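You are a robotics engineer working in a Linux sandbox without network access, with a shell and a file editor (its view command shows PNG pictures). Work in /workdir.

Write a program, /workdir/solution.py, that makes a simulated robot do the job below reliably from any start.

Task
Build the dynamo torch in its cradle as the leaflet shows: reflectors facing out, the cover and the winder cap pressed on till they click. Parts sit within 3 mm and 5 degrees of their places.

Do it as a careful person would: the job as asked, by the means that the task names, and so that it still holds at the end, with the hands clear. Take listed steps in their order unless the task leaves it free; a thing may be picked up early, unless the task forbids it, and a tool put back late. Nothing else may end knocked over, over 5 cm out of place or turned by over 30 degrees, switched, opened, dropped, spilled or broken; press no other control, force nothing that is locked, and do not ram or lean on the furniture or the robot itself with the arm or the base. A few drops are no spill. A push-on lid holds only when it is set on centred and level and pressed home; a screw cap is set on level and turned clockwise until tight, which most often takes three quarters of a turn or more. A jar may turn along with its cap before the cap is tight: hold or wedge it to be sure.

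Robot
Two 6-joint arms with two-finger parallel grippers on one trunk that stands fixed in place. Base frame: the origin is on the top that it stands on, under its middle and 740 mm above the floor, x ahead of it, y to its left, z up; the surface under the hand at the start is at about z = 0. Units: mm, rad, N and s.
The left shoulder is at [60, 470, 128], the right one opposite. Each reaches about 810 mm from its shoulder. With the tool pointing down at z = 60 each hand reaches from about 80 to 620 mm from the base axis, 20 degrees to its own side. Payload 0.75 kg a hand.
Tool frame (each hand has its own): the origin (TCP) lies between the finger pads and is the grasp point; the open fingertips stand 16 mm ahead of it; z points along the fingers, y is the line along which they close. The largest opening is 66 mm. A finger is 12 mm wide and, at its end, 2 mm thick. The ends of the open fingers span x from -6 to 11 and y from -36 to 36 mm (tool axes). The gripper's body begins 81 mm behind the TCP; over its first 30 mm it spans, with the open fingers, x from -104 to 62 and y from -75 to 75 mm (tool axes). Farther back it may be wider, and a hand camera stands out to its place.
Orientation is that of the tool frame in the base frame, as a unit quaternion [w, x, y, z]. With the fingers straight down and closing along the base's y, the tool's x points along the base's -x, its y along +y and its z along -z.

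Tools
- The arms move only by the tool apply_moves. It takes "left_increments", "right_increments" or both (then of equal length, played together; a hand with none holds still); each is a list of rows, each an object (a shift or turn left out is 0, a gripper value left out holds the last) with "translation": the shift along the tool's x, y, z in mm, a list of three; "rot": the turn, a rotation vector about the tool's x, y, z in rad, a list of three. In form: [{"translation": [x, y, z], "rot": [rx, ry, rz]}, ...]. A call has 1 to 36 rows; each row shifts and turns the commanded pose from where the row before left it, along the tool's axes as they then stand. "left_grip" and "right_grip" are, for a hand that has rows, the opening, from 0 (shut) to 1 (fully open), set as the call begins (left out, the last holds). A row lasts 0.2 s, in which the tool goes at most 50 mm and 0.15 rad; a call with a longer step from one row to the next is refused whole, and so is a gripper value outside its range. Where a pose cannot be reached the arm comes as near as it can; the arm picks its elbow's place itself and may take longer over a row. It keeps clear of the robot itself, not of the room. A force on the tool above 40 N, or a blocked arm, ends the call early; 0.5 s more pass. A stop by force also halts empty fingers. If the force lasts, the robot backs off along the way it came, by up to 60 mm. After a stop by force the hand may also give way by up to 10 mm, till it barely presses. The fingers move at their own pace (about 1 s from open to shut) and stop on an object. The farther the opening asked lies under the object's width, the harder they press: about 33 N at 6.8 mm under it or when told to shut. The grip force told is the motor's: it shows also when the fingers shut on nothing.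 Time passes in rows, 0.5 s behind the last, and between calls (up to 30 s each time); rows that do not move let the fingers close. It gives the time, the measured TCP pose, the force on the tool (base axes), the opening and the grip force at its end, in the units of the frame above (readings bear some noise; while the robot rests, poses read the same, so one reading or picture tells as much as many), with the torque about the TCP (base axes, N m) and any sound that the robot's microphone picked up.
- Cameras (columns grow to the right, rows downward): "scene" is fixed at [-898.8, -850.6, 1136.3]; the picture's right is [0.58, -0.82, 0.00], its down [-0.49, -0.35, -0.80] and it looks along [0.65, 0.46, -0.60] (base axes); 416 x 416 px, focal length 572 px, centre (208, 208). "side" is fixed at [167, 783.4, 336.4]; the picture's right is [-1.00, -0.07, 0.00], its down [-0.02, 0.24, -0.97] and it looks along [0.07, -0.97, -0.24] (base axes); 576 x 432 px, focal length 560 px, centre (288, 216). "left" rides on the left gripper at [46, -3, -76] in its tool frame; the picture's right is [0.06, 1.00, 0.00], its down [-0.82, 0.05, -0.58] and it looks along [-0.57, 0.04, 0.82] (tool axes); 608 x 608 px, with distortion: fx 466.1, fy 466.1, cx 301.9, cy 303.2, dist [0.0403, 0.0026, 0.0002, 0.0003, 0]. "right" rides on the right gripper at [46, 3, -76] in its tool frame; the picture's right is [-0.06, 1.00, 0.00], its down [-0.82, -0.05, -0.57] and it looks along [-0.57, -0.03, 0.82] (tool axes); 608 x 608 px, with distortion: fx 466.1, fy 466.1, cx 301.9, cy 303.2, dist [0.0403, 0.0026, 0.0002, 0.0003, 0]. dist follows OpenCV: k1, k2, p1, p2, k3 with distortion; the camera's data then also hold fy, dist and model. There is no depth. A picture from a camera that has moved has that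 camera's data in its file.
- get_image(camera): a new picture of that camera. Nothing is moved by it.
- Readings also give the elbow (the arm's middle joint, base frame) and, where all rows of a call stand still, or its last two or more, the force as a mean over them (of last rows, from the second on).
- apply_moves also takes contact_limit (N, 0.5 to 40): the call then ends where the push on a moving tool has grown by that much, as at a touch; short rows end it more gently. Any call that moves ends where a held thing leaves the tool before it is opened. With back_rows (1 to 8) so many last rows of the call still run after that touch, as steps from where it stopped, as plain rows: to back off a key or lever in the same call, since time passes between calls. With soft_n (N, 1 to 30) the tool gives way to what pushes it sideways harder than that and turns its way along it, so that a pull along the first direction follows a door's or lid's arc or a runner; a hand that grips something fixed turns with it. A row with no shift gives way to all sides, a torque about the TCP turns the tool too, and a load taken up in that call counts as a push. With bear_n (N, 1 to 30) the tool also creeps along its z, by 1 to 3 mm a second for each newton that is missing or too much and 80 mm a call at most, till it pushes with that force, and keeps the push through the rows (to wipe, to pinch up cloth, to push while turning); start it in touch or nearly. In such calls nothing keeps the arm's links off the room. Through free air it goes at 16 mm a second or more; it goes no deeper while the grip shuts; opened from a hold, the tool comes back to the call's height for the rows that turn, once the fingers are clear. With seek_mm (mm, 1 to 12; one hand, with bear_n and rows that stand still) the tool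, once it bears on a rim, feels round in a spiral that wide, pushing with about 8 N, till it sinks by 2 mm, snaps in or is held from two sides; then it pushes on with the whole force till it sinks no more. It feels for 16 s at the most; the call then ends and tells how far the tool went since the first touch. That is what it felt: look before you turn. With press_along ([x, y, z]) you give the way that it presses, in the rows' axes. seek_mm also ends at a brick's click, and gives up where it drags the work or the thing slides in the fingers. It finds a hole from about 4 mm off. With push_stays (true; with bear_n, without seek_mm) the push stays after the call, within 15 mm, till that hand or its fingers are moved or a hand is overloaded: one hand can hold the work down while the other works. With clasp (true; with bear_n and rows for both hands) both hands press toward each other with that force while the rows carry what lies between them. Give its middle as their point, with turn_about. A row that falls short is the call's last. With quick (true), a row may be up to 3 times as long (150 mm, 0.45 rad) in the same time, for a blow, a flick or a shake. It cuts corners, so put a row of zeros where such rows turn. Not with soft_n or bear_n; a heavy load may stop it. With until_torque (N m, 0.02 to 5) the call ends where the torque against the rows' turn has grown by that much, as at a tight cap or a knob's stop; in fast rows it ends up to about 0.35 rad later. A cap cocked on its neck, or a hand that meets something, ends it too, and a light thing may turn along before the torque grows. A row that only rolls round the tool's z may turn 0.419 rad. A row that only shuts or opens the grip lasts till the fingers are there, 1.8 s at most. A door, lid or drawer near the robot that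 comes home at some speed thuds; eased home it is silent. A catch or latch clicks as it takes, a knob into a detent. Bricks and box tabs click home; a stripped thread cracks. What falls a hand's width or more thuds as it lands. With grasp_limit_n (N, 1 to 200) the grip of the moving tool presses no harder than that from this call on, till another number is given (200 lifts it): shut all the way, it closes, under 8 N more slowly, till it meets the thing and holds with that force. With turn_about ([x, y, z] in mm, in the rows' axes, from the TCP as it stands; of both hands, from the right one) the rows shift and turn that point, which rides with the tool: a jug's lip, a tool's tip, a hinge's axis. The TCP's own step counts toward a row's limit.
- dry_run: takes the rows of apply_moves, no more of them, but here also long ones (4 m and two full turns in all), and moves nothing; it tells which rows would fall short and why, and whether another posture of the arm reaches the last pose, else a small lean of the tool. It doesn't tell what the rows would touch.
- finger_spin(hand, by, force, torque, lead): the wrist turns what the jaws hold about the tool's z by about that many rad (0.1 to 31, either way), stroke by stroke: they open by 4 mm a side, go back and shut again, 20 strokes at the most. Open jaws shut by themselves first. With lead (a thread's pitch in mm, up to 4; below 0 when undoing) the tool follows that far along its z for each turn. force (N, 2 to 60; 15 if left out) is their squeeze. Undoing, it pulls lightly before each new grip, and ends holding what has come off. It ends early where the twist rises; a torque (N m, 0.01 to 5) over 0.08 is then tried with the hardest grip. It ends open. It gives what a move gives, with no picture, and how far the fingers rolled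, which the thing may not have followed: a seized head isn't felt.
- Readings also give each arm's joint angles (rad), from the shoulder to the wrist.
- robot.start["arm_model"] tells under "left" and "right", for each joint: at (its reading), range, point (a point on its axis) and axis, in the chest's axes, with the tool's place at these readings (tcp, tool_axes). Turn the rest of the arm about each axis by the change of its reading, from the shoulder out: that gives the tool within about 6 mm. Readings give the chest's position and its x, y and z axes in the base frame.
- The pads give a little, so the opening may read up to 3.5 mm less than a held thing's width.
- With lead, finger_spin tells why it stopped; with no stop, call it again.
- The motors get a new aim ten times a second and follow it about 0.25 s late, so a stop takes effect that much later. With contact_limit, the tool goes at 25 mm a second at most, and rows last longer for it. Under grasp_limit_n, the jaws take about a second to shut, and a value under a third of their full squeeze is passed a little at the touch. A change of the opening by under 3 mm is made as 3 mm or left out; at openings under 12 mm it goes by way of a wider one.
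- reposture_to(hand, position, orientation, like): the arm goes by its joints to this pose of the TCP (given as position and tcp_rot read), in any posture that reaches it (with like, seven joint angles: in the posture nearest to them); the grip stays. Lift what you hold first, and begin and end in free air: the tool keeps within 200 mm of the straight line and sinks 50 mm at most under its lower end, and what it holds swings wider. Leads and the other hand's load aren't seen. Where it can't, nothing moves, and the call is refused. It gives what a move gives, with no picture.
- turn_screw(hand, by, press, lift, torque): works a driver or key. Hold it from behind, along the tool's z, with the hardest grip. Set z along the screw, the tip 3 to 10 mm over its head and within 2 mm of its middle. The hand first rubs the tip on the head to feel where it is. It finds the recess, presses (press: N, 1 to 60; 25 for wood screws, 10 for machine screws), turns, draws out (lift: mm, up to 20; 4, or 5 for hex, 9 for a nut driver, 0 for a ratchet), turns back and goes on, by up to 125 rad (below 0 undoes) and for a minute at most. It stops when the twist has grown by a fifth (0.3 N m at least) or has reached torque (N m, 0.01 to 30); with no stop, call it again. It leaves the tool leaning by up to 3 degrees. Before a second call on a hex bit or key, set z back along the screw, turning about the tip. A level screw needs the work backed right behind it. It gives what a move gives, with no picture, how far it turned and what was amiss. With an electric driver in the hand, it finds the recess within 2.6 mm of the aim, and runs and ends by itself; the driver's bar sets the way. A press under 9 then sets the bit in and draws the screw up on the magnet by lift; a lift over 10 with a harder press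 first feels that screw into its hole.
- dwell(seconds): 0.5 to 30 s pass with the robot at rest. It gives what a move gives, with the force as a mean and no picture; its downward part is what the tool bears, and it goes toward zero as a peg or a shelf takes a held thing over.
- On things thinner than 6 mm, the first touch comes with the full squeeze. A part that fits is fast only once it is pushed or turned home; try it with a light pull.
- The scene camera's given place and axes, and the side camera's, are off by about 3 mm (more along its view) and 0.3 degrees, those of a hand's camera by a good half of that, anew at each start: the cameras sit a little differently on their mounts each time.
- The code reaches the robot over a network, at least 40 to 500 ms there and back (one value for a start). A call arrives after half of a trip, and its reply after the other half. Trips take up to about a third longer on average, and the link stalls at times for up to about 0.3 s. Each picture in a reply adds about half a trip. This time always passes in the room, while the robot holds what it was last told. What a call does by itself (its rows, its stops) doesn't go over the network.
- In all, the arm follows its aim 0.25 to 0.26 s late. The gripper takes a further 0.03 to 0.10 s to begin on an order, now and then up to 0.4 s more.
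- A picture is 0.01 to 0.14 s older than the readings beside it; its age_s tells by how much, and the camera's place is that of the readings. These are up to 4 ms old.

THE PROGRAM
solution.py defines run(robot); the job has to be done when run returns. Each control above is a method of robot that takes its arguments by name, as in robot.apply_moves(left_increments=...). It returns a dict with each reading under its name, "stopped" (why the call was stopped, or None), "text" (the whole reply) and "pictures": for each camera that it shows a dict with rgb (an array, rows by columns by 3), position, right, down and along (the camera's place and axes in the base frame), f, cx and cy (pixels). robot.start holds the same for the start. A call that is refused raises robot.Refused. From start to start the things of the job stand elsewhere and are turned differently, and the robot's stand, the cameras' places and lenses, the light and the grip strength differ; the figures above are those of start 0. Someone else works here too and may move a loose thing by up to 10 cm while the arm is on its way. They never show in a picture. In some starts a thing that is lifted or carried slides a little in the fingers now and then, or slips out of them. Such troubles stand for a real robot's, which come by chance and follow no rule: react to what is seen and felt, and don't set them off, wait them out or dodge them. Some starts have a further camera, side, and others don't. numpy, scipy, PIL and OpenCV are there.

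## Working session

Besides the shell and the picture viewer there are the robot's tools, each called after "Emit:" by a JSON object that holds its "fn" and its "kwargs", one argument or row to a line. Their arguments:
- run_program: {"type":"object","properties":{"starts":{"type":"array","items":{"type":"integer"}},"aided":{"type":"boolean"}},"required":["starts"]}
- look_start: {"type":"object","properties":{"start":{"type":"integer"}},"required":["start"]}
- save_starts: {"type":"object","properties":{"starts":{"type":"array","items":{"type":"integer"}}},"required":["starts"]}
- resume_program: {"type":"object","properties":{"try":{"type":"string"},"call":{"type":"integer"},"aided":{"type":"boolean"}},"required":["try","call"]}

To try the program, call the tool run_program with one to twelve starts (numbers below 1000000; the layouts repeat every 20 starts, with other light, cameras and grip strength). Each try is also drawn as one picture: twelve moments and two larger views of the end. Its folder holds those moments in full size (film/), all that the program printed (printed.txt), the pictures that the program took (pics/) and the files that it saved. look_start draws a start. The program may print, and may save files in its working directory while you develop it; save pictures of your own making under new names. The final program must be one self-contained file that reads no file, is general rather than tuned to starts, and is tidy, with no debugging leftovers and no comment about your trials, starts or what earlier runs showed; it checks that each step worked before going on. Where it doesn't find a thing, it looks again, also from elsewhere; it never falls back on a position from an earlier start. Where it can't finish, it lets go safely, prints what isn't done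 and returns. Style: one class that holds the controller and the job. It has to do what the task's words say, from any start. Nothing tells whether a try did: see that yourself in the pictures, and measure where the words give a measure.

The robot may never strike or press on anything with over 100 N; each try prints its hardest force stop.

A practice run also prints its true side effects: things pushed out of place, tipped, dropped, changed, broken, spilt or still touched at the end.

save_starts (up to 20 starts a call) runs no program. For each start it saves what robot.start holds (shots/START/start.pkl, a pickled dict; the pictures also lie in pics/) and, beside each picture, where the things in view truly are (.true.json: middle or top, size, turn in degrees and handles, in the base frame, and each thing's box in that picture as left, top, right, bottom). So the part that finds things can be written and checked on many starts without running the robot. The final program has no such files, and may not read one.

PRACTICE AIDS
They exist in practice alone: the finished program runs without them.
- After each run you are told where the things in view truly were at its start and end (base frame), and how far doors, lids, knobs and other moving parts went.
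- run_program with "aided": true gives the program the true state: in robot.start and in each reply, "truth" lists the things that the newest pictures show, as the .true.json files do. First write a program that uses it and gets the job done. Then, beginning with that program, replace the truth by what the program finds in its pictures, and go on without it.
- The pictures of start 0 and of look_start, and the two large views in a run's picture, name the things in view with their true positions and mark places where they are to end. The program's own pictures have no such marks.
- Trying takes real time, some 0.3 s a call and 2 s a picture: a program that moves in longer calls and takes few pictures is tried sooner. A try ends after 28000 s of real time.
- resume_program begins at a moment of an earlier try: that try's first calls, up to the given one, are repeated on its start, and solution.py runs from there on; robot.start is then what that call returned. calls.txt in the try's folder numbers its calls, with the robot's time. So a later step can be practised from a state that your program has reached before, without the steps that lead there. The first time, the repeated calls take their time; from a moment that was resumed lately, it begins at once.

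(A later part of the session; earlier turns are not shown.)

View /workdir/pics/m_hand.png

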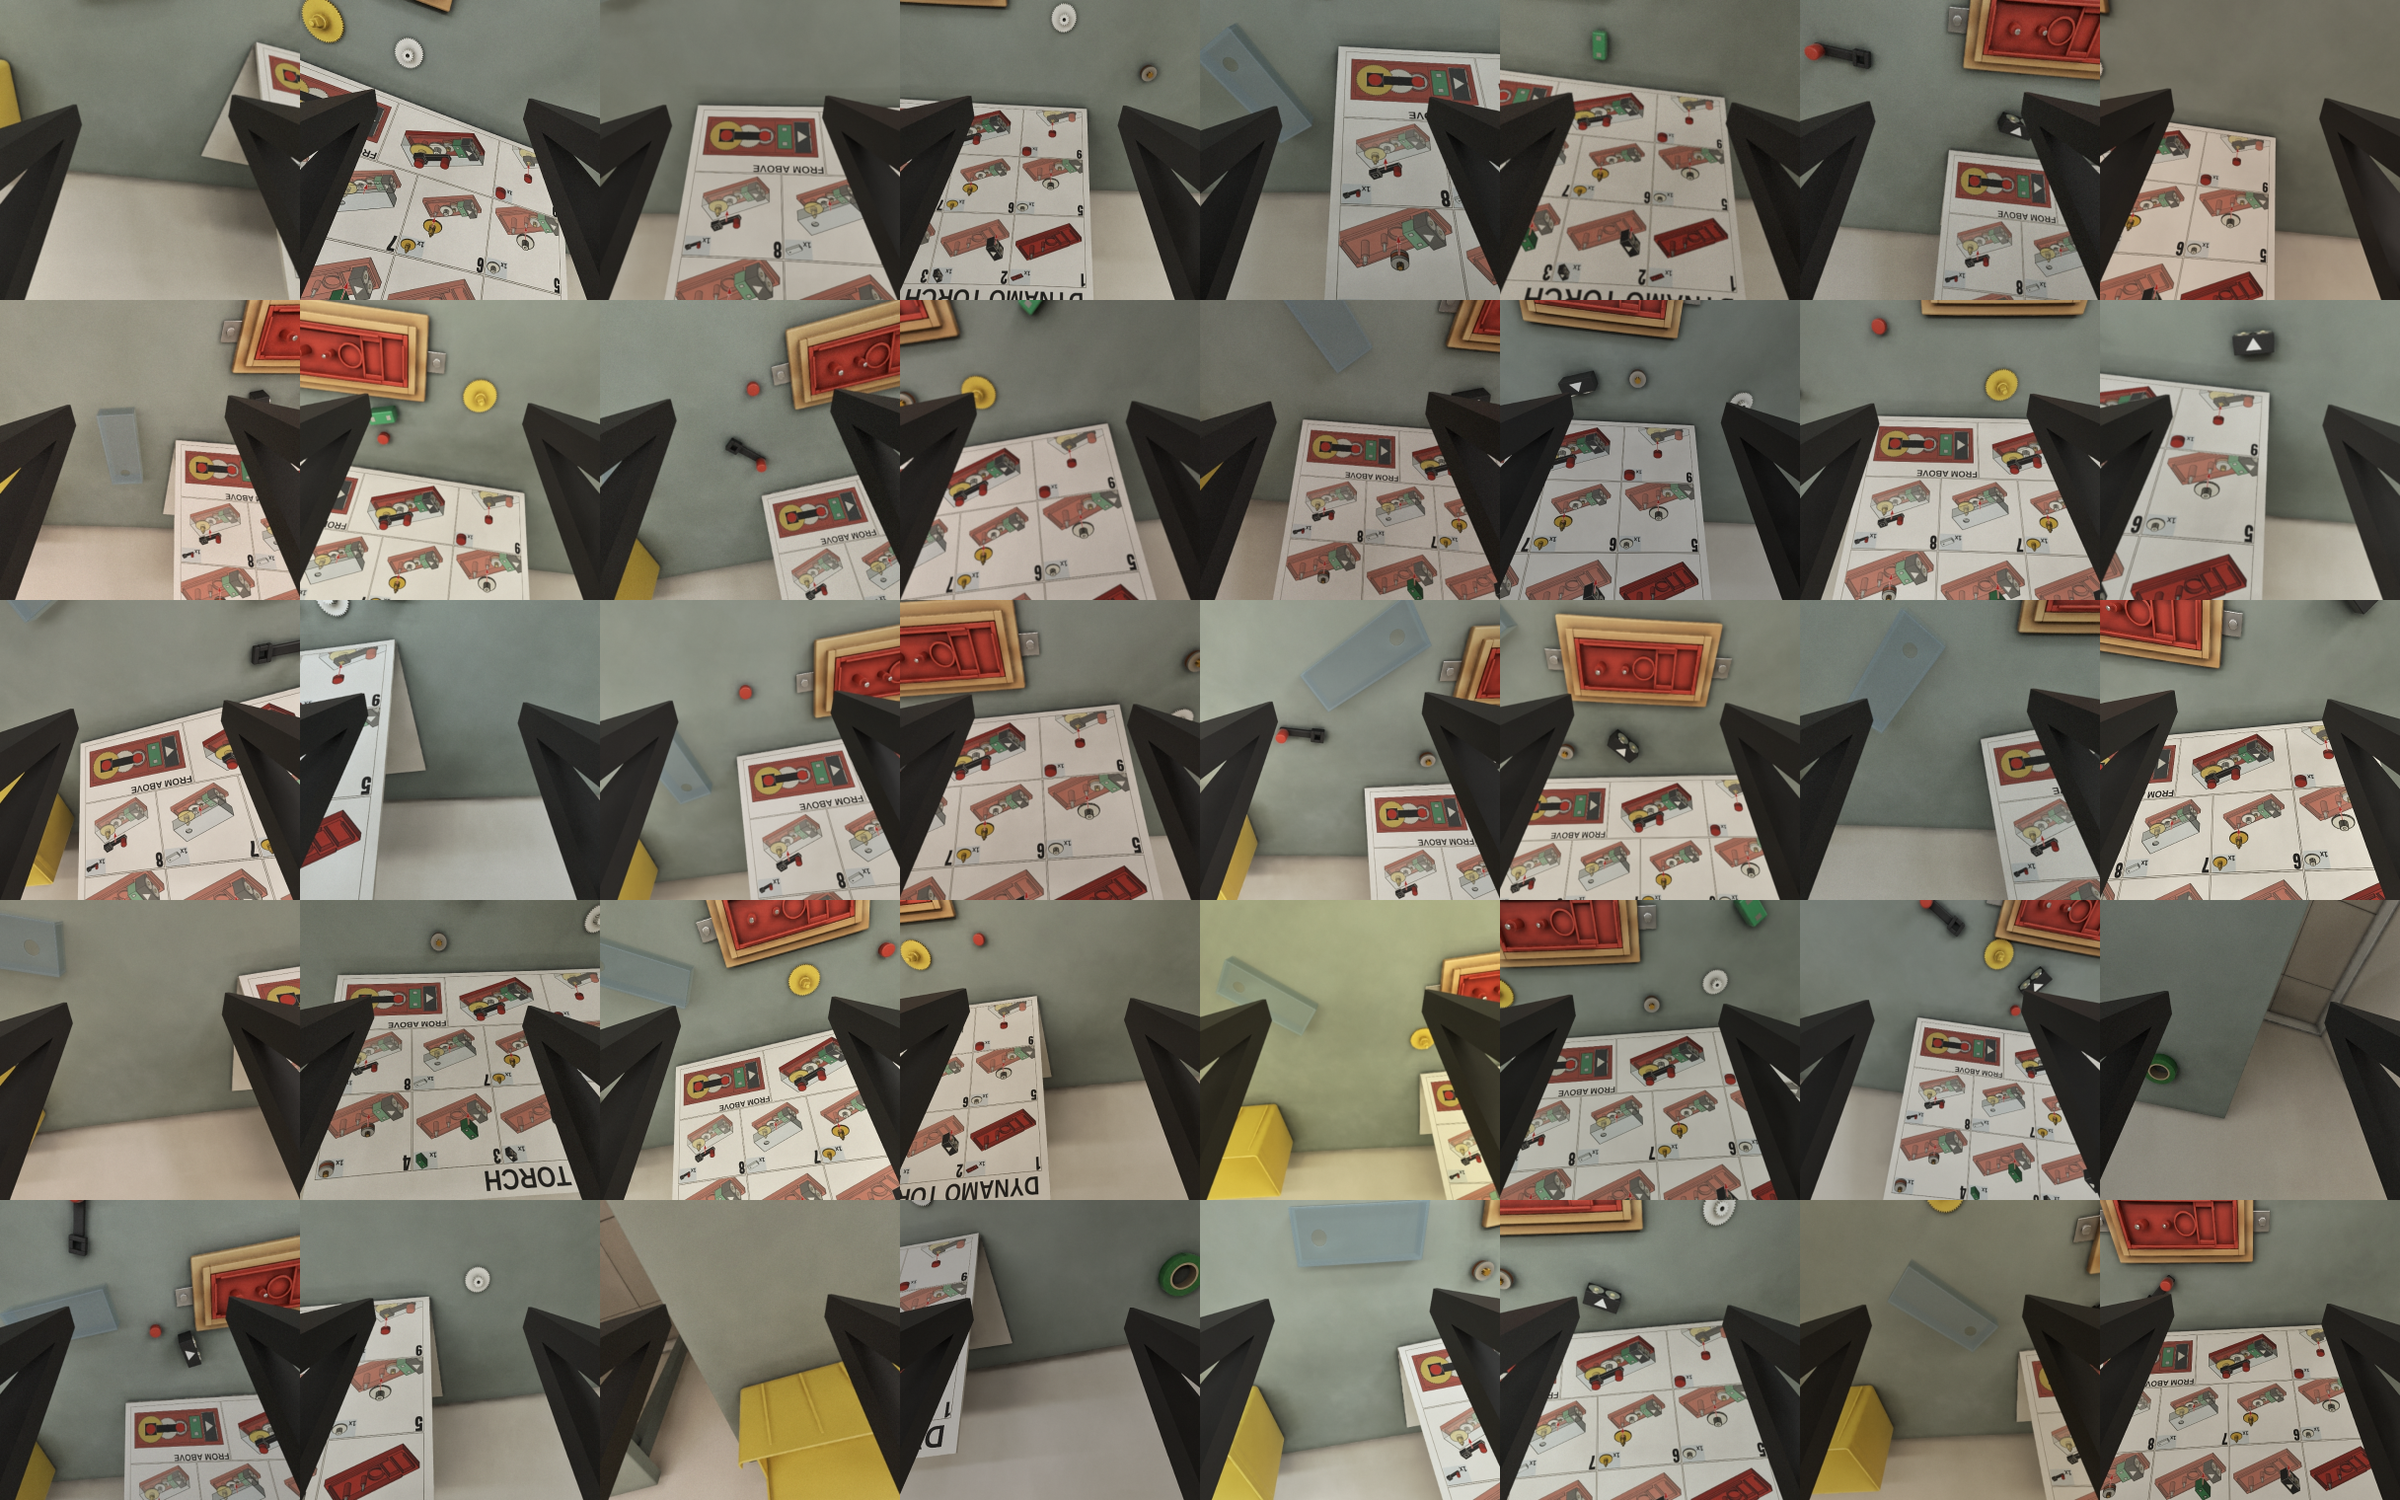

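```bash
cd /workdir; ls -R runs; python3 -c "
import cv2,numpy as np
a=cv2.imread('runs/002_start17/pics/000_scene.png');b=cv2.imread('runs/002_start17/pics/000_side.png')
a=cv2.resize(a,(864,864),interpolation=cv2.INTER_CUBIC);b=cv2.resize(b,(1152,864),interpolation=cv2.INTER_CUBIC)
cv2.imwrite('pics/t.png',np.hstack([a,b]))
"
```

```text
runs:
002_start17

runs/002_start17:
pics

runs/002_start17/pics:
000_left.json
000_left.png
000_right.json
000_right.png
000_scene.json
000_scene.png
000_side.json
000_side.png
```

View /workdir/pics/t.png

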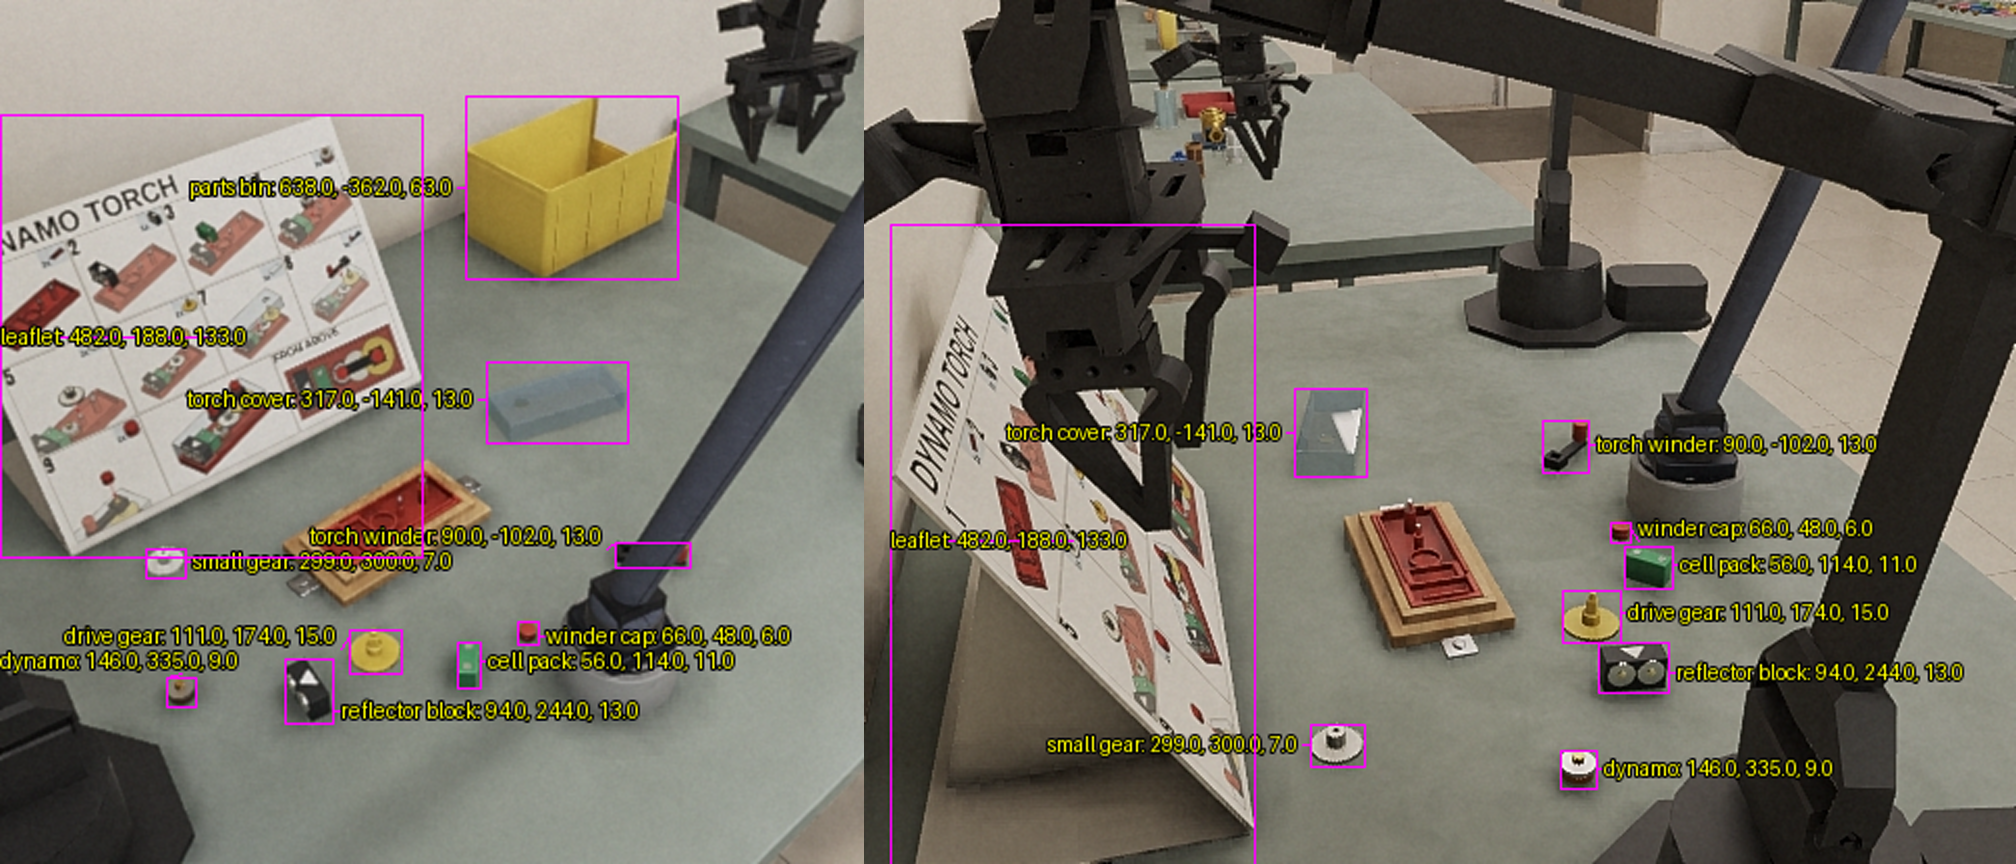

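```bash
cd /workdir; mkdir -p dev; cat > dev/base.py <<'E'
import numpy as np, cv2, pickle, json, time
from scipy.spatial.transform import Rotation as Rot
np.set_printoptions(precision=2, suppress=True, linewidth=170)
def quat2R(q): return Rot.from_quat([q[1],q[2],q[3],q[0]]).as_matrix()
DOWN=np.diag([-1.,1,-1])
def Rz(a): return Rot.from_rotvec([0,0,a]).as_matrix()
def Ry(a): return Rot.from_rotvec([0,a,0]).as_matrix()
def Rx(a): return Rot.from_rotvec([a,0,0]).as_matrix()
class X:
    def __init__(s,robot):
        s.r=robot; s.last=robot.start; s.log=[]
        s.cmd={h:s.pose(h) for h in ('left','right')}
    def pose(s,h): return np.array(s.last[h+'_position'],float),quat2R(s.last[h+'_tcp_rot'])
    def rows(s,p0,R0,p1,R1,step=30,rstep=0.14,n=None):
        rv=Rot.from_matrix(R0.T@R1).as_rotvec()
        n=n or max(1,int(np.ceil(max(np.linalg.norm(p1-p0)/step,np.linalg.norm(rv)/rstep))))
        out=[];R=R0
        for i in range(n):
            out.append({'translation':(R.T@(p1-p0)/n).tolist(),'rot':(rv/n).tolist()})
            R=R@Rot.from_rotvec(rv/n).as_matrix()
        return out
    def go(s,h,p,R=None,grip=None,step=30,tag='',**kw):
        p0,R0=s.cmd[h]; p=np.array(p,float); R=R0 if R is None else R
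        rows=s.rows(p0,R0,p,R,step)
        if grip is not None: kw[h+'_grip']=grip
        for i in range(0,len(rows),36):
            t0=time.time()
            s.last=s.r.apply_moves(**{h+'_increments':rows[i:i+36]},**kw)
        s.cmd[h]=(p,R)
        pm,Rm=s.pose(h)
        print(tag,h,'t',s.last['time'],'cmd',p,'err',pm-p,'rot',np.degrees(Rot.from_matrix(Rm@R.T).as_rotvec()),'F',s.last[h+'_ft_force'],'stop',s.last['stopped'],list(s.last['pictures']))
        return s.last
    def snap(s,cam,tag):
        r=s.r.get_image(camera=cam)
        s.log.append((tag,cam,r,{k:v for k,v in s.last.items() if k!='pictures'}))
        return r
    def save(s): pickle.dump(s.log,open('log.pkl','wb'))
E
cat dev/base.py - > solution.py <<'E'
def run(robot):
    x=X(robot)
    r=x.go('right',[330,-300,300],DOWN)
    print(r['text']); print(r.keys())
    r=x.snap('left','a'); print(r.keys()); print(r['text'])
    # leaflet at (520,37), front foot at x=423
    for y in (170,90,10,-70):
        for p in ([370,y,190],[350,y,110]):
            x.go('left',p,Ry(-0.35)@DOWN); x.snap('left','leaf')
    x.go('left',[230,40,180],DOWN); x.snap('left','shell')
    for p in ([230,40,140],[230,40,100],[230,0,80],[230,40,80],[230,80,80]):
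        x.go('left',p,DOWN); x.snap('left','shell')
    x.go('left',[240,40,100],Ry(0.5)@DOWN); x.snap('left','shell')
    x.go('left',[220,40,70],Ry(0.5)@DOWN); x.snap('left','shell')
    x.go('left',[230,40,120],DOWN)
    for p in ([208,191,70],[296,204,60],[369,338,60],[130,200,120]):
        x.go('left',[p[0],p[1],120],DOWN)
        x.go('left',p,DOWN); x.snap('left','part')
    x.save()
E
```

```text
(no output)
```

Emit:
{"fn": "run_program", "kwargs": {
  "starts": [1],
  "aided": true
}}

```text
start 1: the program ran to its end; ended at 41 s after 47 calls; force stops 0; side effects: none; picture: runs/003_start1/film.png
truly, at the start (base frame, mm): reflector block middle [82.0, 170.0, 13.0], turned -68.0 degrees; cell pack middle [208.0, 191.0, 11.0], turned -88.0 degrees; dynamo middle [369.0, 338.0, 9.0], turned -174.0 degrees; small gear middle [296.0, 204.0, 7.0], turned 115.0 degrees; drive gear middle [215.0, -138.0, 15.0], turned -3.0 degrees; torch winder middle [119.0, -107.0, 13.0], turned -139.0 degrees; torch cover middle [225.0, -244.0, 13.0], turned -168.0 degrees; winder cap middle [143.0, -51.0, 6.0], turned -34.0 degrees; leaflet middle [520.0, 37.0, 133.0], turned -92.0 degrees; torch shell middle [233.0, 38.0, 29.0], turned -91.0 degrees
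truly, at the end (base frame, mm): reflector block middle [82.0, 170.0, 13.0], turned -68.0 degrees; cell pack middle [208.0, 191.0, 11.0], turned -88.0 degrees; dynamo middle [369.0, 338.0, 9.0], turned -174.0 degrees; small gear middle [296.0, 204.0, 7.0], turned 115.0 degrees; drive gear middle [215.0, -138.0, 15.0], turned -3.0 degrees; torch winder middle [119.0, -107.0, 13.0], turned -139.0 degrees; torch cover middle [225.0, -244.0, 13.0], turned -168.0 degrees; winder cap middle [143.0, -51.0, 6.0], turned -34.0 degrees; torch shell middle [234.0, 38.0, 29.0], turned -91.0 degrees; parts bin middle [516.0, -506.0, 63.0], turned -1.0 degrees; leaflet middle [520.0, 37.0, 133.0], turned -92.0 degrees
8.8 cmd [350.  90. 110.] err [ 1.7 -1.6  4.9] rot [-0.25 -0.23  0.07] F [0.8, -1.1, 3.2] stop None []
 left t 10.6 cmd [370.  10. 190.] err [-0.2  2.7 -0.9] rot [ 0.39 -0.1   0.42] F [-8.2, 14.1, -4.9] stop None []
 left t 12.1 cmd [350.  10. 110.] err [ 1.6  0.1 -5.2] rot [0.92 0.36 0.05] F [6.1, -11.2, 0.6] stop None []
 left t 13.6 cmd [370. -70. 190.] err [ -5.9  28.6 -26.2] rot [-0.06 -0.12  0.34] F [-2.5, 6.0, -0.9] stop None []
 left t 15.1 cmd [350. -70. 110.] err [ -6.9  30.7 -41.9] rot [ 1.53  0.58 -0.08] F [7.8, -16.3, 0.3] stop None []
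 left t 17.1 cmd [230.  40. 180.] err [ -1.4  29.  -35.3] rot [ 0.57 -0.46  0.34] F [4.7, -9.3, 1.6] stop None []
 left t 18.4 cmd [230.  40. 140.] err [ -3.   29.5 -25.3] rot [-0.46 -0.8   0.23] F [1.8, -2.1, 3.8] stop None []
 left t 19.6 cmd [230.  40. 100.] err [ -3.   29.1 -24. ] rot [-0.46 -0.8   0.11] F [0.6, -0.6, 2.9] stop None []
 left t 20.9 cmd [230.   0.  80.] err [ -3.6  32.1 -29.7] rot [ 0.34 -0.46 -0.23] F [-2.8, 9.8, -0.3] stop None []
 left t 22.2 cmd [230.  40.  80.] err [ -5.6  28.2 -34.9] rot [ 0.8  -0.23  0.  ] F [2.9, -8.9, -2.3] stop None []
 left t 23.4 cmd [230.  80.  80.] err [ -7.   27.6 -33.1] rot [ 0.69 -0.23  0.  ] F [3.5, -8.2, -1.2] stop None []
 left t 25.1 cmd [240.  40. 100.] err [ -6.3  32.  -29.4] rot [ 0.19 -0.88 -0.17] F [-5.9, 9.3, 0.5] stop None []
 left t 26.4 cmd [220.  40.  70.] err [ -2.   27.4 -24. ] rot [-0.58 -0.99  0.03] F [1.9, -0.9, 3.6] stop None []
 left t 28.0 cmd [230.  40. 120.] err [ -5.5  27.7 -33.5] rot [ 0.57  0.57 -0.23] F [5.0, -9.7, 0.6] stop None []
 left t 29.9 cmd [208. 191. 120.] err [ -4.8  27.6 -29.7] rot [ 0.   -0.23 -0.23] F [2.3, -6.7, 1.2] stop None []
 left t 30.9 cmd [208. 191.  70.] err [ -4.1  26.8 -23.4] rot [-0.8  -0.69 -0.34] F [0.4, -1.5, 4.0] stop None []
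 left t 32.6 cmd [296. 204. 120.] err [-10.   31.7 -30.3] rot [-0.23 -0.11 -0.23] F [-5.4, 4.5, -1.9] stop None []
 left t 33.6 cmd [296. 204.  60.] err [ -5.5  26.9 -23.8] rot [-0.8  -0.46 -0.23] F [-0.7, -1.8, 2.8] stop None []
 left t 35.7 cmd [369. 338. 120.] err [-11.8  28.9 -36.7] rot [-0.34  1.15 -0.11] F [-0.5, 1.2, -4.7] stop None []
 left t 36.8 cmd [369. 338.  60.] err [ -4.3  26.4 -24.8] rot [-0.92 -0.34 -0.34] F [1.6, -0.7, 2.3] stop None []
 left t 39.6 cmd [130. 200. 120.] err [ -4.6  31.7 -32.2] rot [-0.11 -0.46  0.  ] F [-1.3, 6.3, -1.6] stop None []
 left t 40.5 cmd [130. 200. 120.] err [ -4.7  31.6 -31.8] rot [ 0.   -0.46  0.  ] F [-0.2, 5.9, -2.4] stop None []
```

```bash
cd /workdir; ls runs/003_start1 runs/003_start1/pics | head -80; head -c 5000 runs/003_start1/printed.txt; cat runs/003_start1/calls.txt | cut -c1-250 | head -30
```

```text
runs/003_start1:
calls.txt
film
film.png
log.pkl
pics
printed.txt
solution.py

runs/003_start1/pics:
000_left.json
000_left.png
000_right.json
000_right.png
000_scene.json
000_scene.png
000_side.json
000_side.png
002_left.json
002_left.png
004_left.json
004_left.png
007_left.json
007_left.png
009_left.json
009_left.png
011_left.json
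011_left.png
014_left.json
014_left.png
016_left.json
016_left.png
018_left.json
018_left.png
020_left.json
020_left.png
023_left.json
023_left.png
025_left.json
025_left.png
027_left.json
027_left.png
029_left.json
029_left.png
032_left.json
032_left.png
034_left.json
034_left.png
036_left.json
036_left.png
038_left.json
038_left.png
043_left.json
043_left.png
047_left.json
047_left.png
050_left.json
050_left.png
054_left.json
054_left.png
 right t 2.2 cmd [ 330. -300.  300.] err [-0.1  1.5 -2.1] rot [0.34 0.11 0.  ] F [6.0, 4.9, 4.1] stop None []
time: 2.2
left_position: [296.2, 194.3, 291.3]
left_tcp_rot: [-0.006, 0.002, 1.0, 0.01]
left_ft_force: [-2.6, 4.8, -2.7]
left_wrist_torque: [-0.09, -0.01, -0.06]
left_opening: 65.9
left_grip_force: 0.0
left_joint angles: [0.864, 0.052, 0.0, 1.295, -0.002, 1.817, 0.859]
left_elbow: [109.0, 412.9, 424.9]
right_position: [329.9, -298.5, 297.9]
right_tcp_rot: [-0.001, 0.0, 1.0, 0.003]
right_ft_force: [6.0, 4.9, 4.1]
right_wrist_torque: [0.0, -0.1, -0.06]
right_opening: 65.9
right_grip_force: 0.1
right_joint angles: [0.562, -0.108, 0.0, 1.461, 0.007, 1.789, 0.562]
right_elbow: [83.0, -456.1, 433.0]
right joints allow a turn about the tool's z of: [2.443, -3.491]
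chest position: [-0.0, 0.0, 128.0]
chest axes: [[1.0, 0.0, 0.0], [0.0, 1.0, 0.0], [0.0, 0.0, 1.0]]
dict_keys(['stopped', 'text', 'time', 'left_position', 'left_tcp_rot', 'left_ft_force', 'left_wrist_torque', 'left_opening', 'left_grip_force', 'left_joint angles', 'left_elbow', 'right_position', 'right_tcp_rot', 'right_ft_force', 'right_wrist_torque', 'right_opening', 'right_grip_force', 'right_joint angles', 'right_elbow', "right joints allow a turn about the tool's z of", 'chest position', 'chest axes', 'truth', 'pictures'])
dict_keys(['stopped', 'text', 'taken', 'truth', 'pictures'])
taken
 left t 4.1 cmd [370. 170. 190.] err [-0.8  1.   5.1] rot [-0.6   0.24  0.13] F [1.2, 0.1, 3.4] stop None []
 left t 5.5 cmd [350. 170. 110.] err [ 2.8 -1.4  5.9] rot [-0.51  0.02  0.26] F [0.8, -1.4, 2.7] stop None []
 left t 7.2 cmd [370.  90. 190.] err [ 1.1  2.8 -1.2] rot [0.26 0.02 0.51] F [-5.8, 8.5, -2.6] stop None []
 left t 8.8 cmd [350.  90. 110.] err [ 1.7 -1.6  4.9] rot [-0.25 -0.23  0.07] F [0.8, -1.1, 3.2] stop None []
 left t 10.6 cmd [370.  10. 190.] err [-0.2  2.7 -0.9] rot [ 0.39 -0.1   0.42] F [-8.2, 14.1, -4.9] stop None []
 left t 12.1 cmd [350.  10. 110.] err [ 1.6  0.1 -5.2] rot [0.92 0.36 0.05] F [6.1, -11.2, 0.6] stop None []
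 left t 13.6 cmd [370. -70. 190.] err [ -5.9  28.6 -26.2] rot [-0.06 -0.12  0.34] F [-2.5, 6.0, -0.9] stop None []
 left t 15.1 cmd [350. -70. 110.] err [ -6.9  30.7 -41.9] rot [ 1.53  0.58 -0.08] F [7.8, -16.3, 0.3] stop None []
 left t 17.1 cmd [230.  40. 180.] err [ -1.4  29.  -35.3] rot [ 0.57 -0.46  0.34] F [4.7, -9.3, 1.6] stop None []
 left t 18.4 cmd [230.  40. 140.] err [ -3.   29.5 -25.3] rot [-0.46 -0.8   0.23] F [1.8, -2.1, 3.8] stop None []
 left t 19.6 cmd [230.  40. 100.] err [ -3.   29.1 -24. ] rot [-0.46 -0.8   0.11] F [0.6, -0.6, 2.9] stop None []
 left t 20.9 cmd [230.   0.  80.] err [ -3.6  32.1 -29.7] rot [ 0.34 -0.46 -0.23] F [-2.8, 9.8, -0.3] stop None []
 left t 22.2 cmd [230.  40.  80.] err [ -5.6  28.2 -34.9] rot [ 0.8  -0.23  0.  ] F [2.9, -8.9, -2.3] stop None []
 left t 23.4 cmd [230.  80.  80.] err [ -7.   27.6 -33.1] rot [ 0.69 -0.23  0.  ] F [3.5, -8.2, -1.2] stop None []
 left t 25.1 cmd [240.  40. 100.] err [ -6.3  32.  -29.4] rot [ 0.19 -0.88 -0.17] F [-5.9, 9.3, 0.5] stop None []
 left t 26.4 cmd [220.  40.  70.] err [ -2.   27.4 -24. ] rot [-0.58 -0.99  0.03] F [1.9, -0.9, 3.6] stop None []
 left t 28.0 cmd [230.  40. 120.] err [ -5.5  27.7 -33.5] rot [ 0.57  0.57 -0.23] F [5.0, -9.7, 0.6] stop None []
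 left t 29.9 cmd [208. 191. 120.] err [ -4.8  27.6 -29.7] rot [ 0.   -0.23 -0.23] F [2.3, -6.7, 1.2] stop None []
 left t 30.9 cmd [208. 191.  70.] err [ -4.1  26.8 -23.4] rot [-0.8  -0.69 -0.34] F [0.4, -1.5, 4.0] stop None []
 left t 32.6 cmd [296. 204. 120.] err [-10.   31.7 -30.3] rot [-0.23 -0.11 -0.23] F [-5.4, 4.5, -1.9] stop None []
 left t 33.6 cmd [296. 204.  60.] err [ -5.5  26.9 -23.8] rot [-0.8  -0.46 -0.23] F [-0.7, -1.8, 2.8] stop None []
 left t 35.7 cmd [369. 338. 120.] err [-11.8  28.9 -36.7] rot [-0.34  1.15 -0.11] F [-0.5, 1.2, -4.7] stop None []
 left t 36.8 cmd [369. 338.  60.] err [ -4.3  26.4 -24.8] rot [-0.92 -0.34 -0.34] F [1.6, -0.7, 2.3] stop None []
 left t 39.6 cmd [130. 200. 120.] err [ -4.6  31.7 -32.2] rot [-0.11 -0.46  0.  ] F [-1.3, 6.3, -1.6] stop None []
 left t 40.5 cmd [130. 200. 120.] err [ -4.7  31.6 -31.8] rot [ 0.   -0.46  0.  ] F [-0.2, 5.9, -2.4] stop None []
1 2.2 s apply_moves
2 2.4 s get_image
3 4.1 s apply_moves
4 4.2 s get_image
5 5.5 s apply_moves
6 5.7 s get_image
7 7.2 s apply_moves
8 7.4 s get_image
9 8.8 s apply_moves
10 8.9 s get_image
11 10.6 s apply_moves
12 10.7 s get_image
13 12.1 s apply_moves
14 12.2 s get_image
15 13.6 s apply_moves
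16 13.7 s get_image
17 15.1 s apply_moves
18 15.2 s get_image
19 17.1 s apply_moves
20 17.3 s get_image
21 18.4 s apply_moves
22 18.5 s get_image
23 19.6 s apply_moves
24 19.8 s get_image
25 20.9 s apply_moves
26 21.0 s get_image
27 22.2 s apply_moves
28 22.3 s get_image
29 23.4 s apply_moves
30 23.6 s get_image
```

```bash
cd /workdir; cat > dev/mont.py <<'E'
import sys,cv2,numpy as np
def mont(ims,cols,out,scale=1.0):
    h=max(i.shape[0] for i in ims);w=max(i.shape[1] for i in ims)
    ims=[cv2.copyMakeBorder(i,0,h-i.shape[0],0,w-i.shape[1],0) for i in ims]
    while len(ims)%cols: ims.append(np.zeros_like(ims[0]))
    m=np.vstack([np.hstack(ims[i:i+cols]) for i in range(0,len(ims),cols)])
    if scale!=1: m=cv2.resize(m,None,fx=scale,fy=scale,interpolation=cv2.INTER_CUBIC if scale>1 else cv2.INTER_AREA)
    cv2.imwrite(out,m)
if __name__=='__main__':
    cols=int(sys.argv[1]);sc=float(sys.argv[2])
    ims=[]
    for f in sys.argv[3:]:
        im=cv2.imread(f); cv2.putText(im,f.split('/')[-1][:-4],(5,im.shape[0]-8),0,0.6,(0,255,255),1); ims.append(im)
    mont(ims,cols,'/workdir/pics/t.png',sc)
E
python3 -c "
import sys;sys.path.insert(0,'dev')
from mont import *
ims=[cv2.imread(f'runs/003_start1/pics/{n:03d}_left.png')[::-1,::-1] for n in (4,9,14,18,7,11,16,20)]
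mont(ims,4,'pics/t.png')
ims=[cv2.imread(f'runs/003_start1/pics/{n:03d}_left.png') for n in (23,25,27,29,32,34,36,38,43,47,50,54)]
mont(ims,4,'pics/t2.png')
"
```

```text
(no output)
```

View /workdir/pics/t.png

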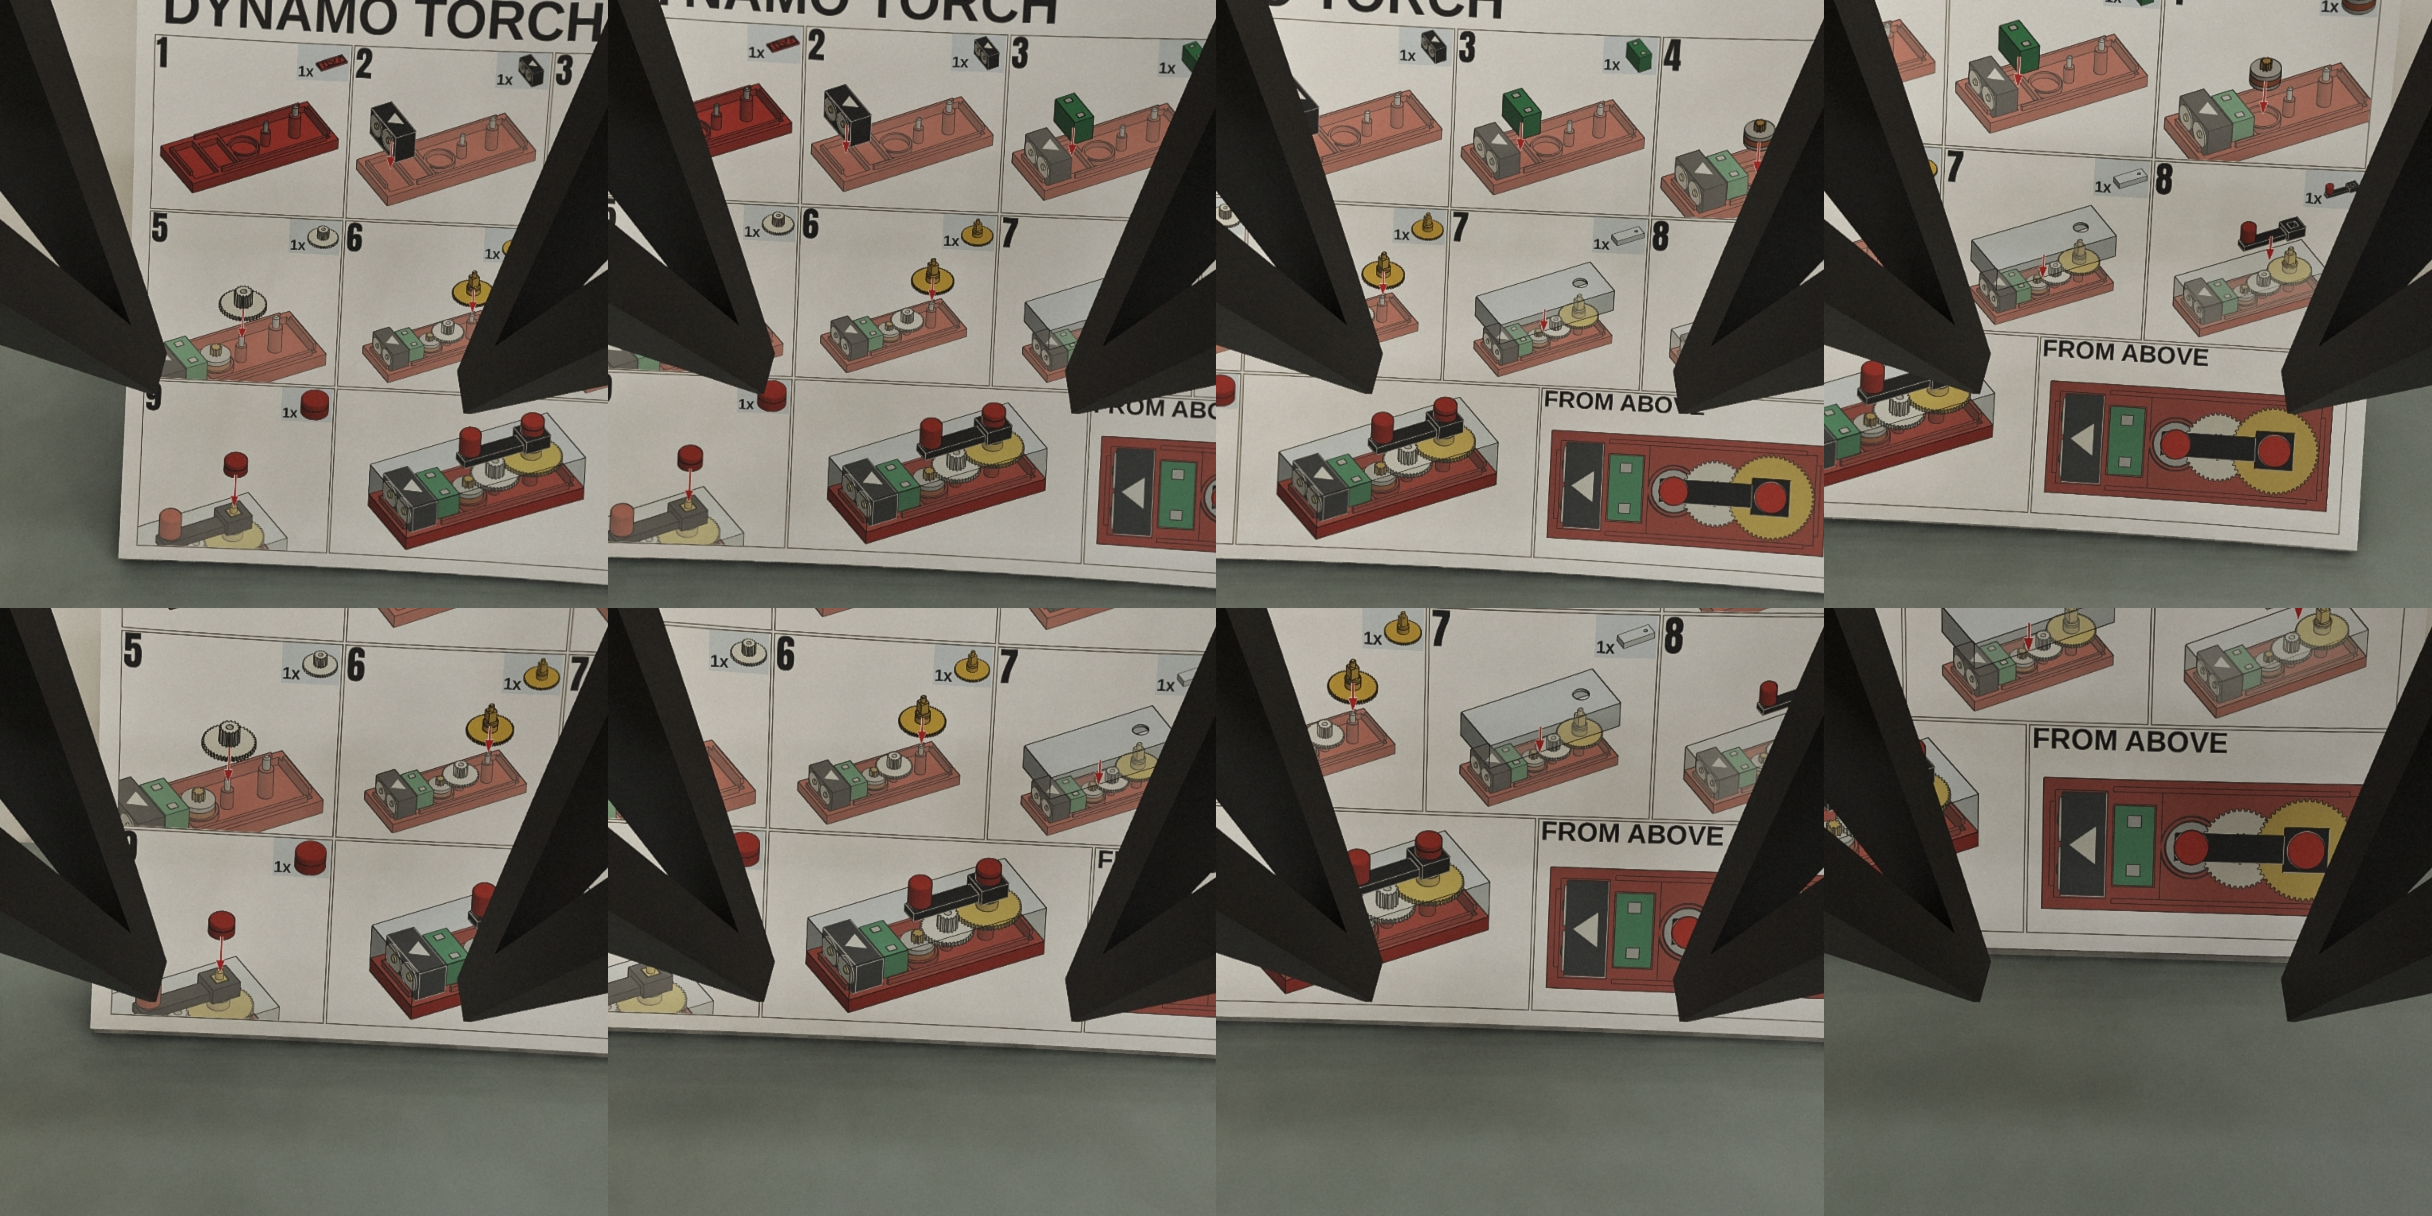

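View /workdir/pics/t2.png

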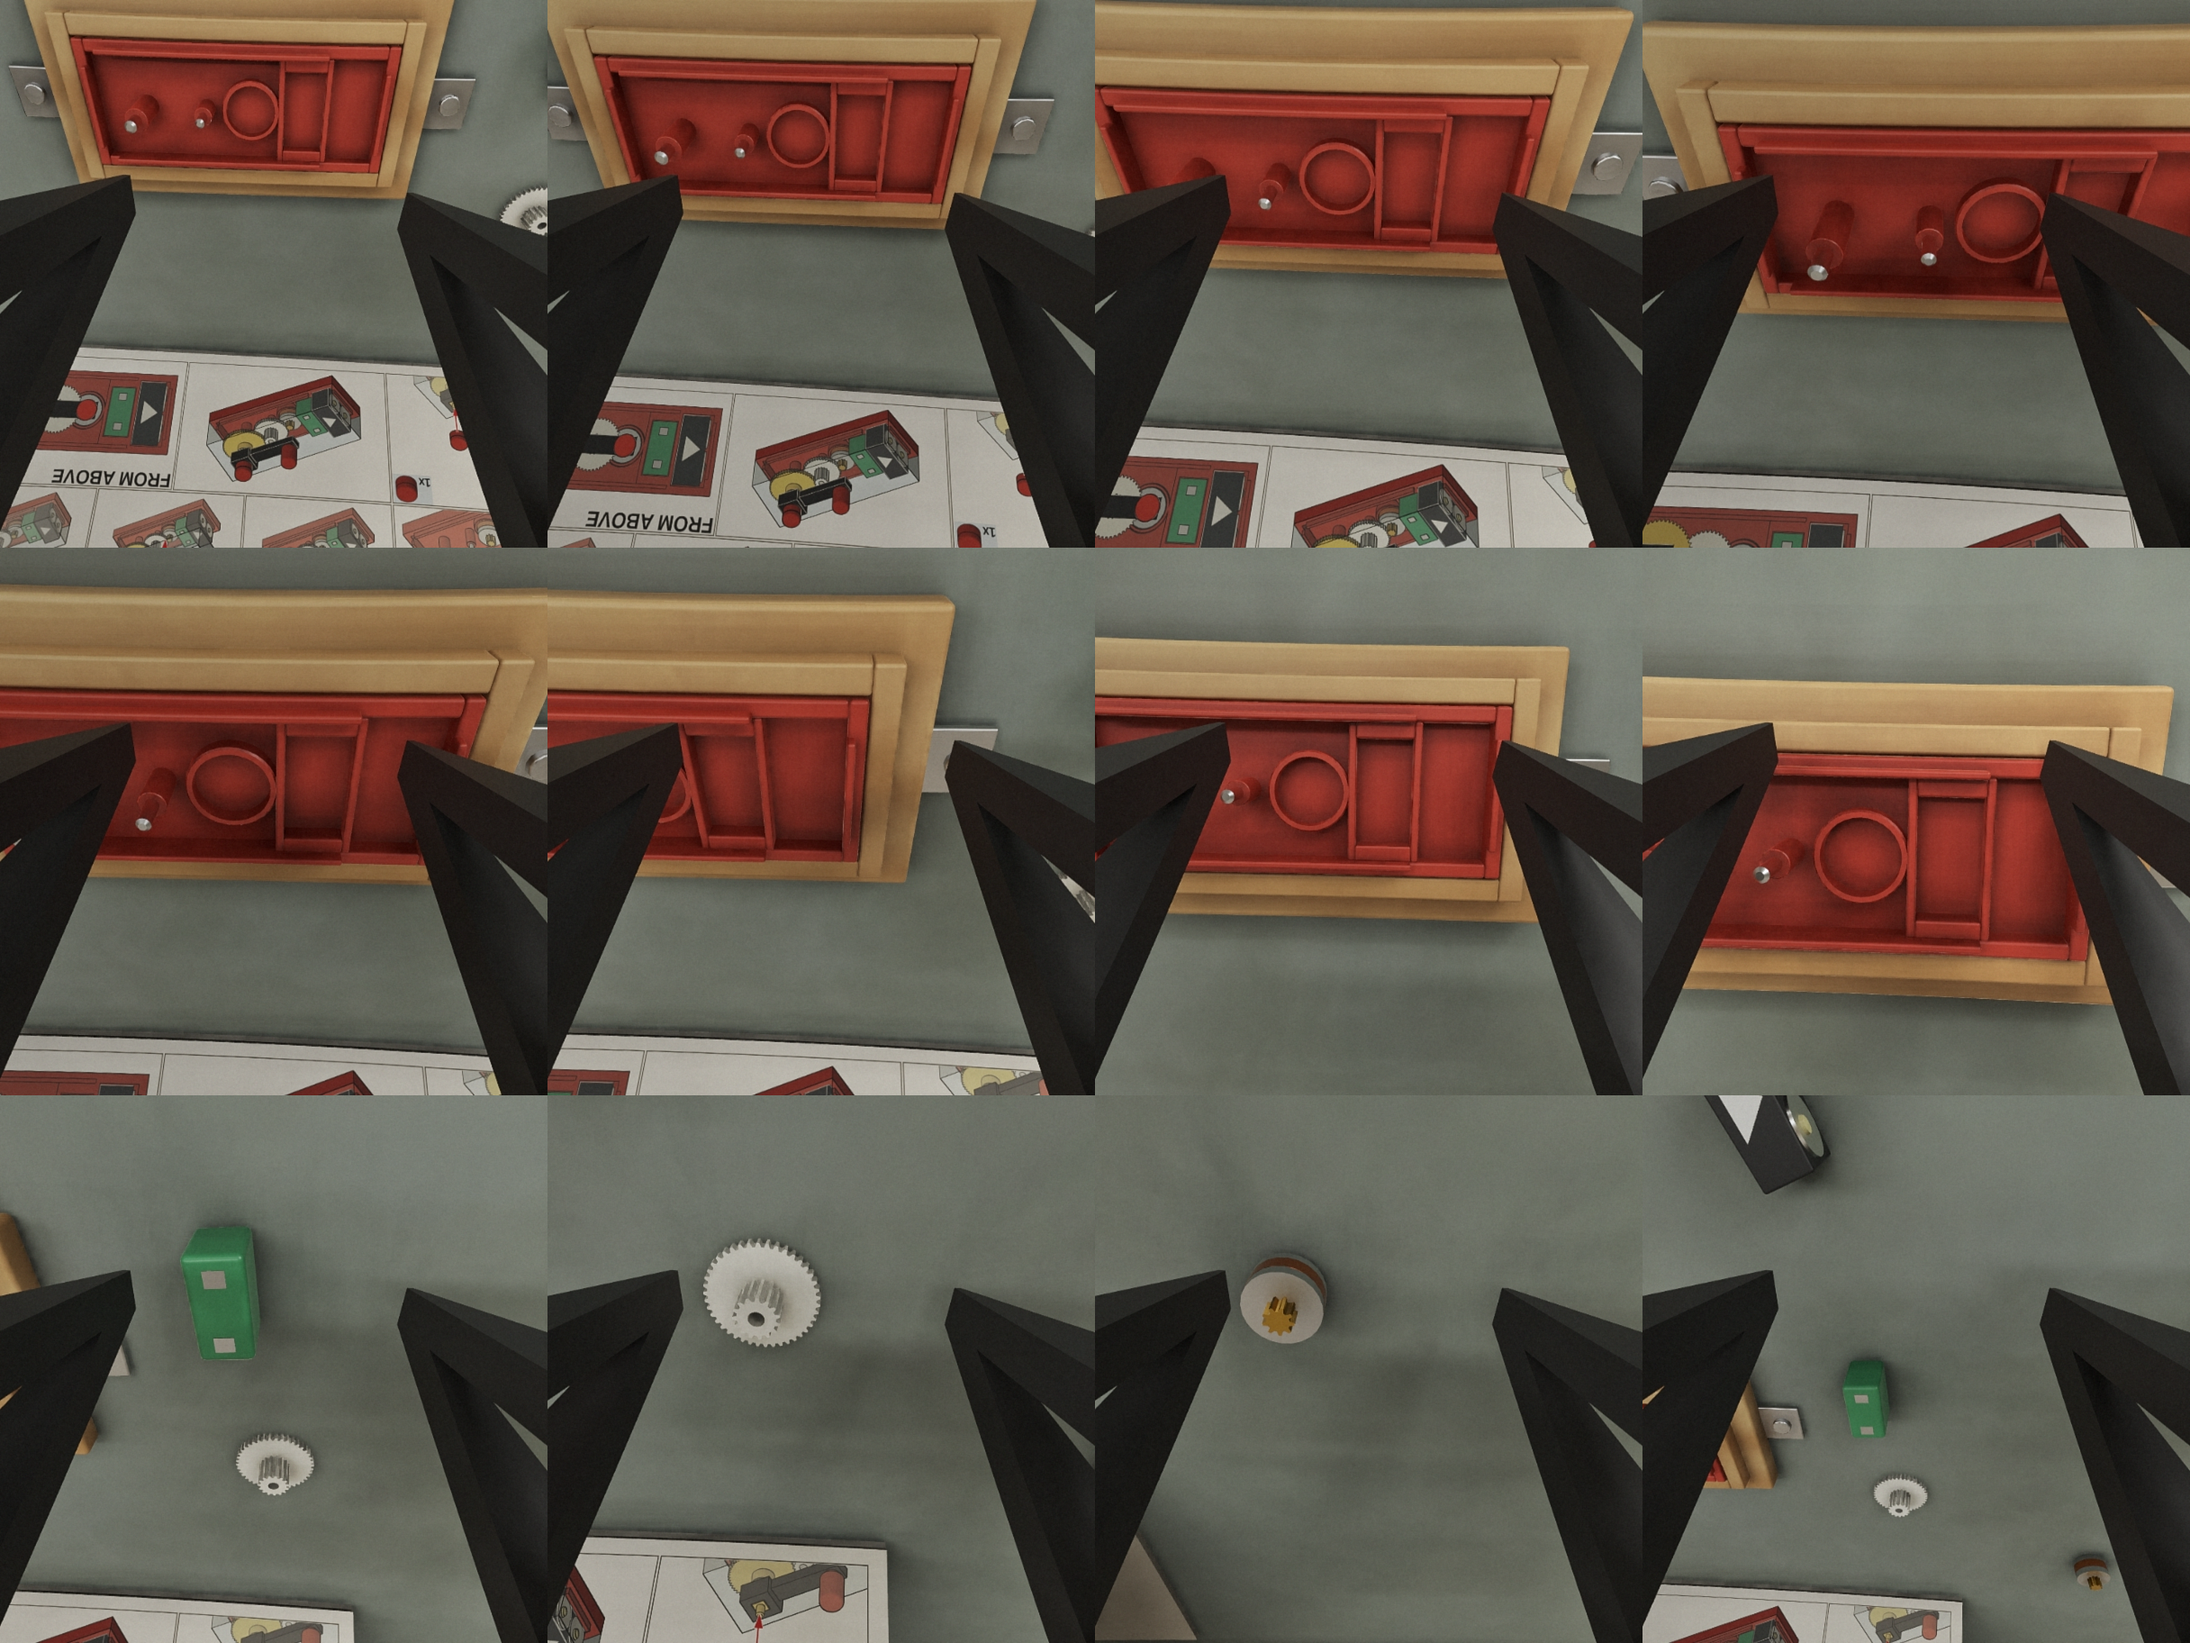

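```bash
cd /workdir; python3 -c "
import sys;sys.path.insert(0,'dev')
from mont import *
def L(n): return cv2.imread(f'runs/003_start1/pics/{n:03d}_left.png')[::-1,::-1]
def crop(im,x,y,w,h,s): return cv2.resize(np.ascontiguousarray(im[y:y+h,x:x+w]),None,fx=s,fy=s,interpolation=cv2.INTER_CUBIC)
ims=[crop(L(11),180,230,300,200,3),crop(L(18),200,360,330,200,2.7),crop(L(7),100,250,300,200,3),crop(L(7),130,70,400,170,2.25),crop(L(4),140,70,400,170,2.25),crop(L(18),130,180,400,170,2.25)]
mont(ims,2,'pics/t.png')
"
```

```text
(no output)
```

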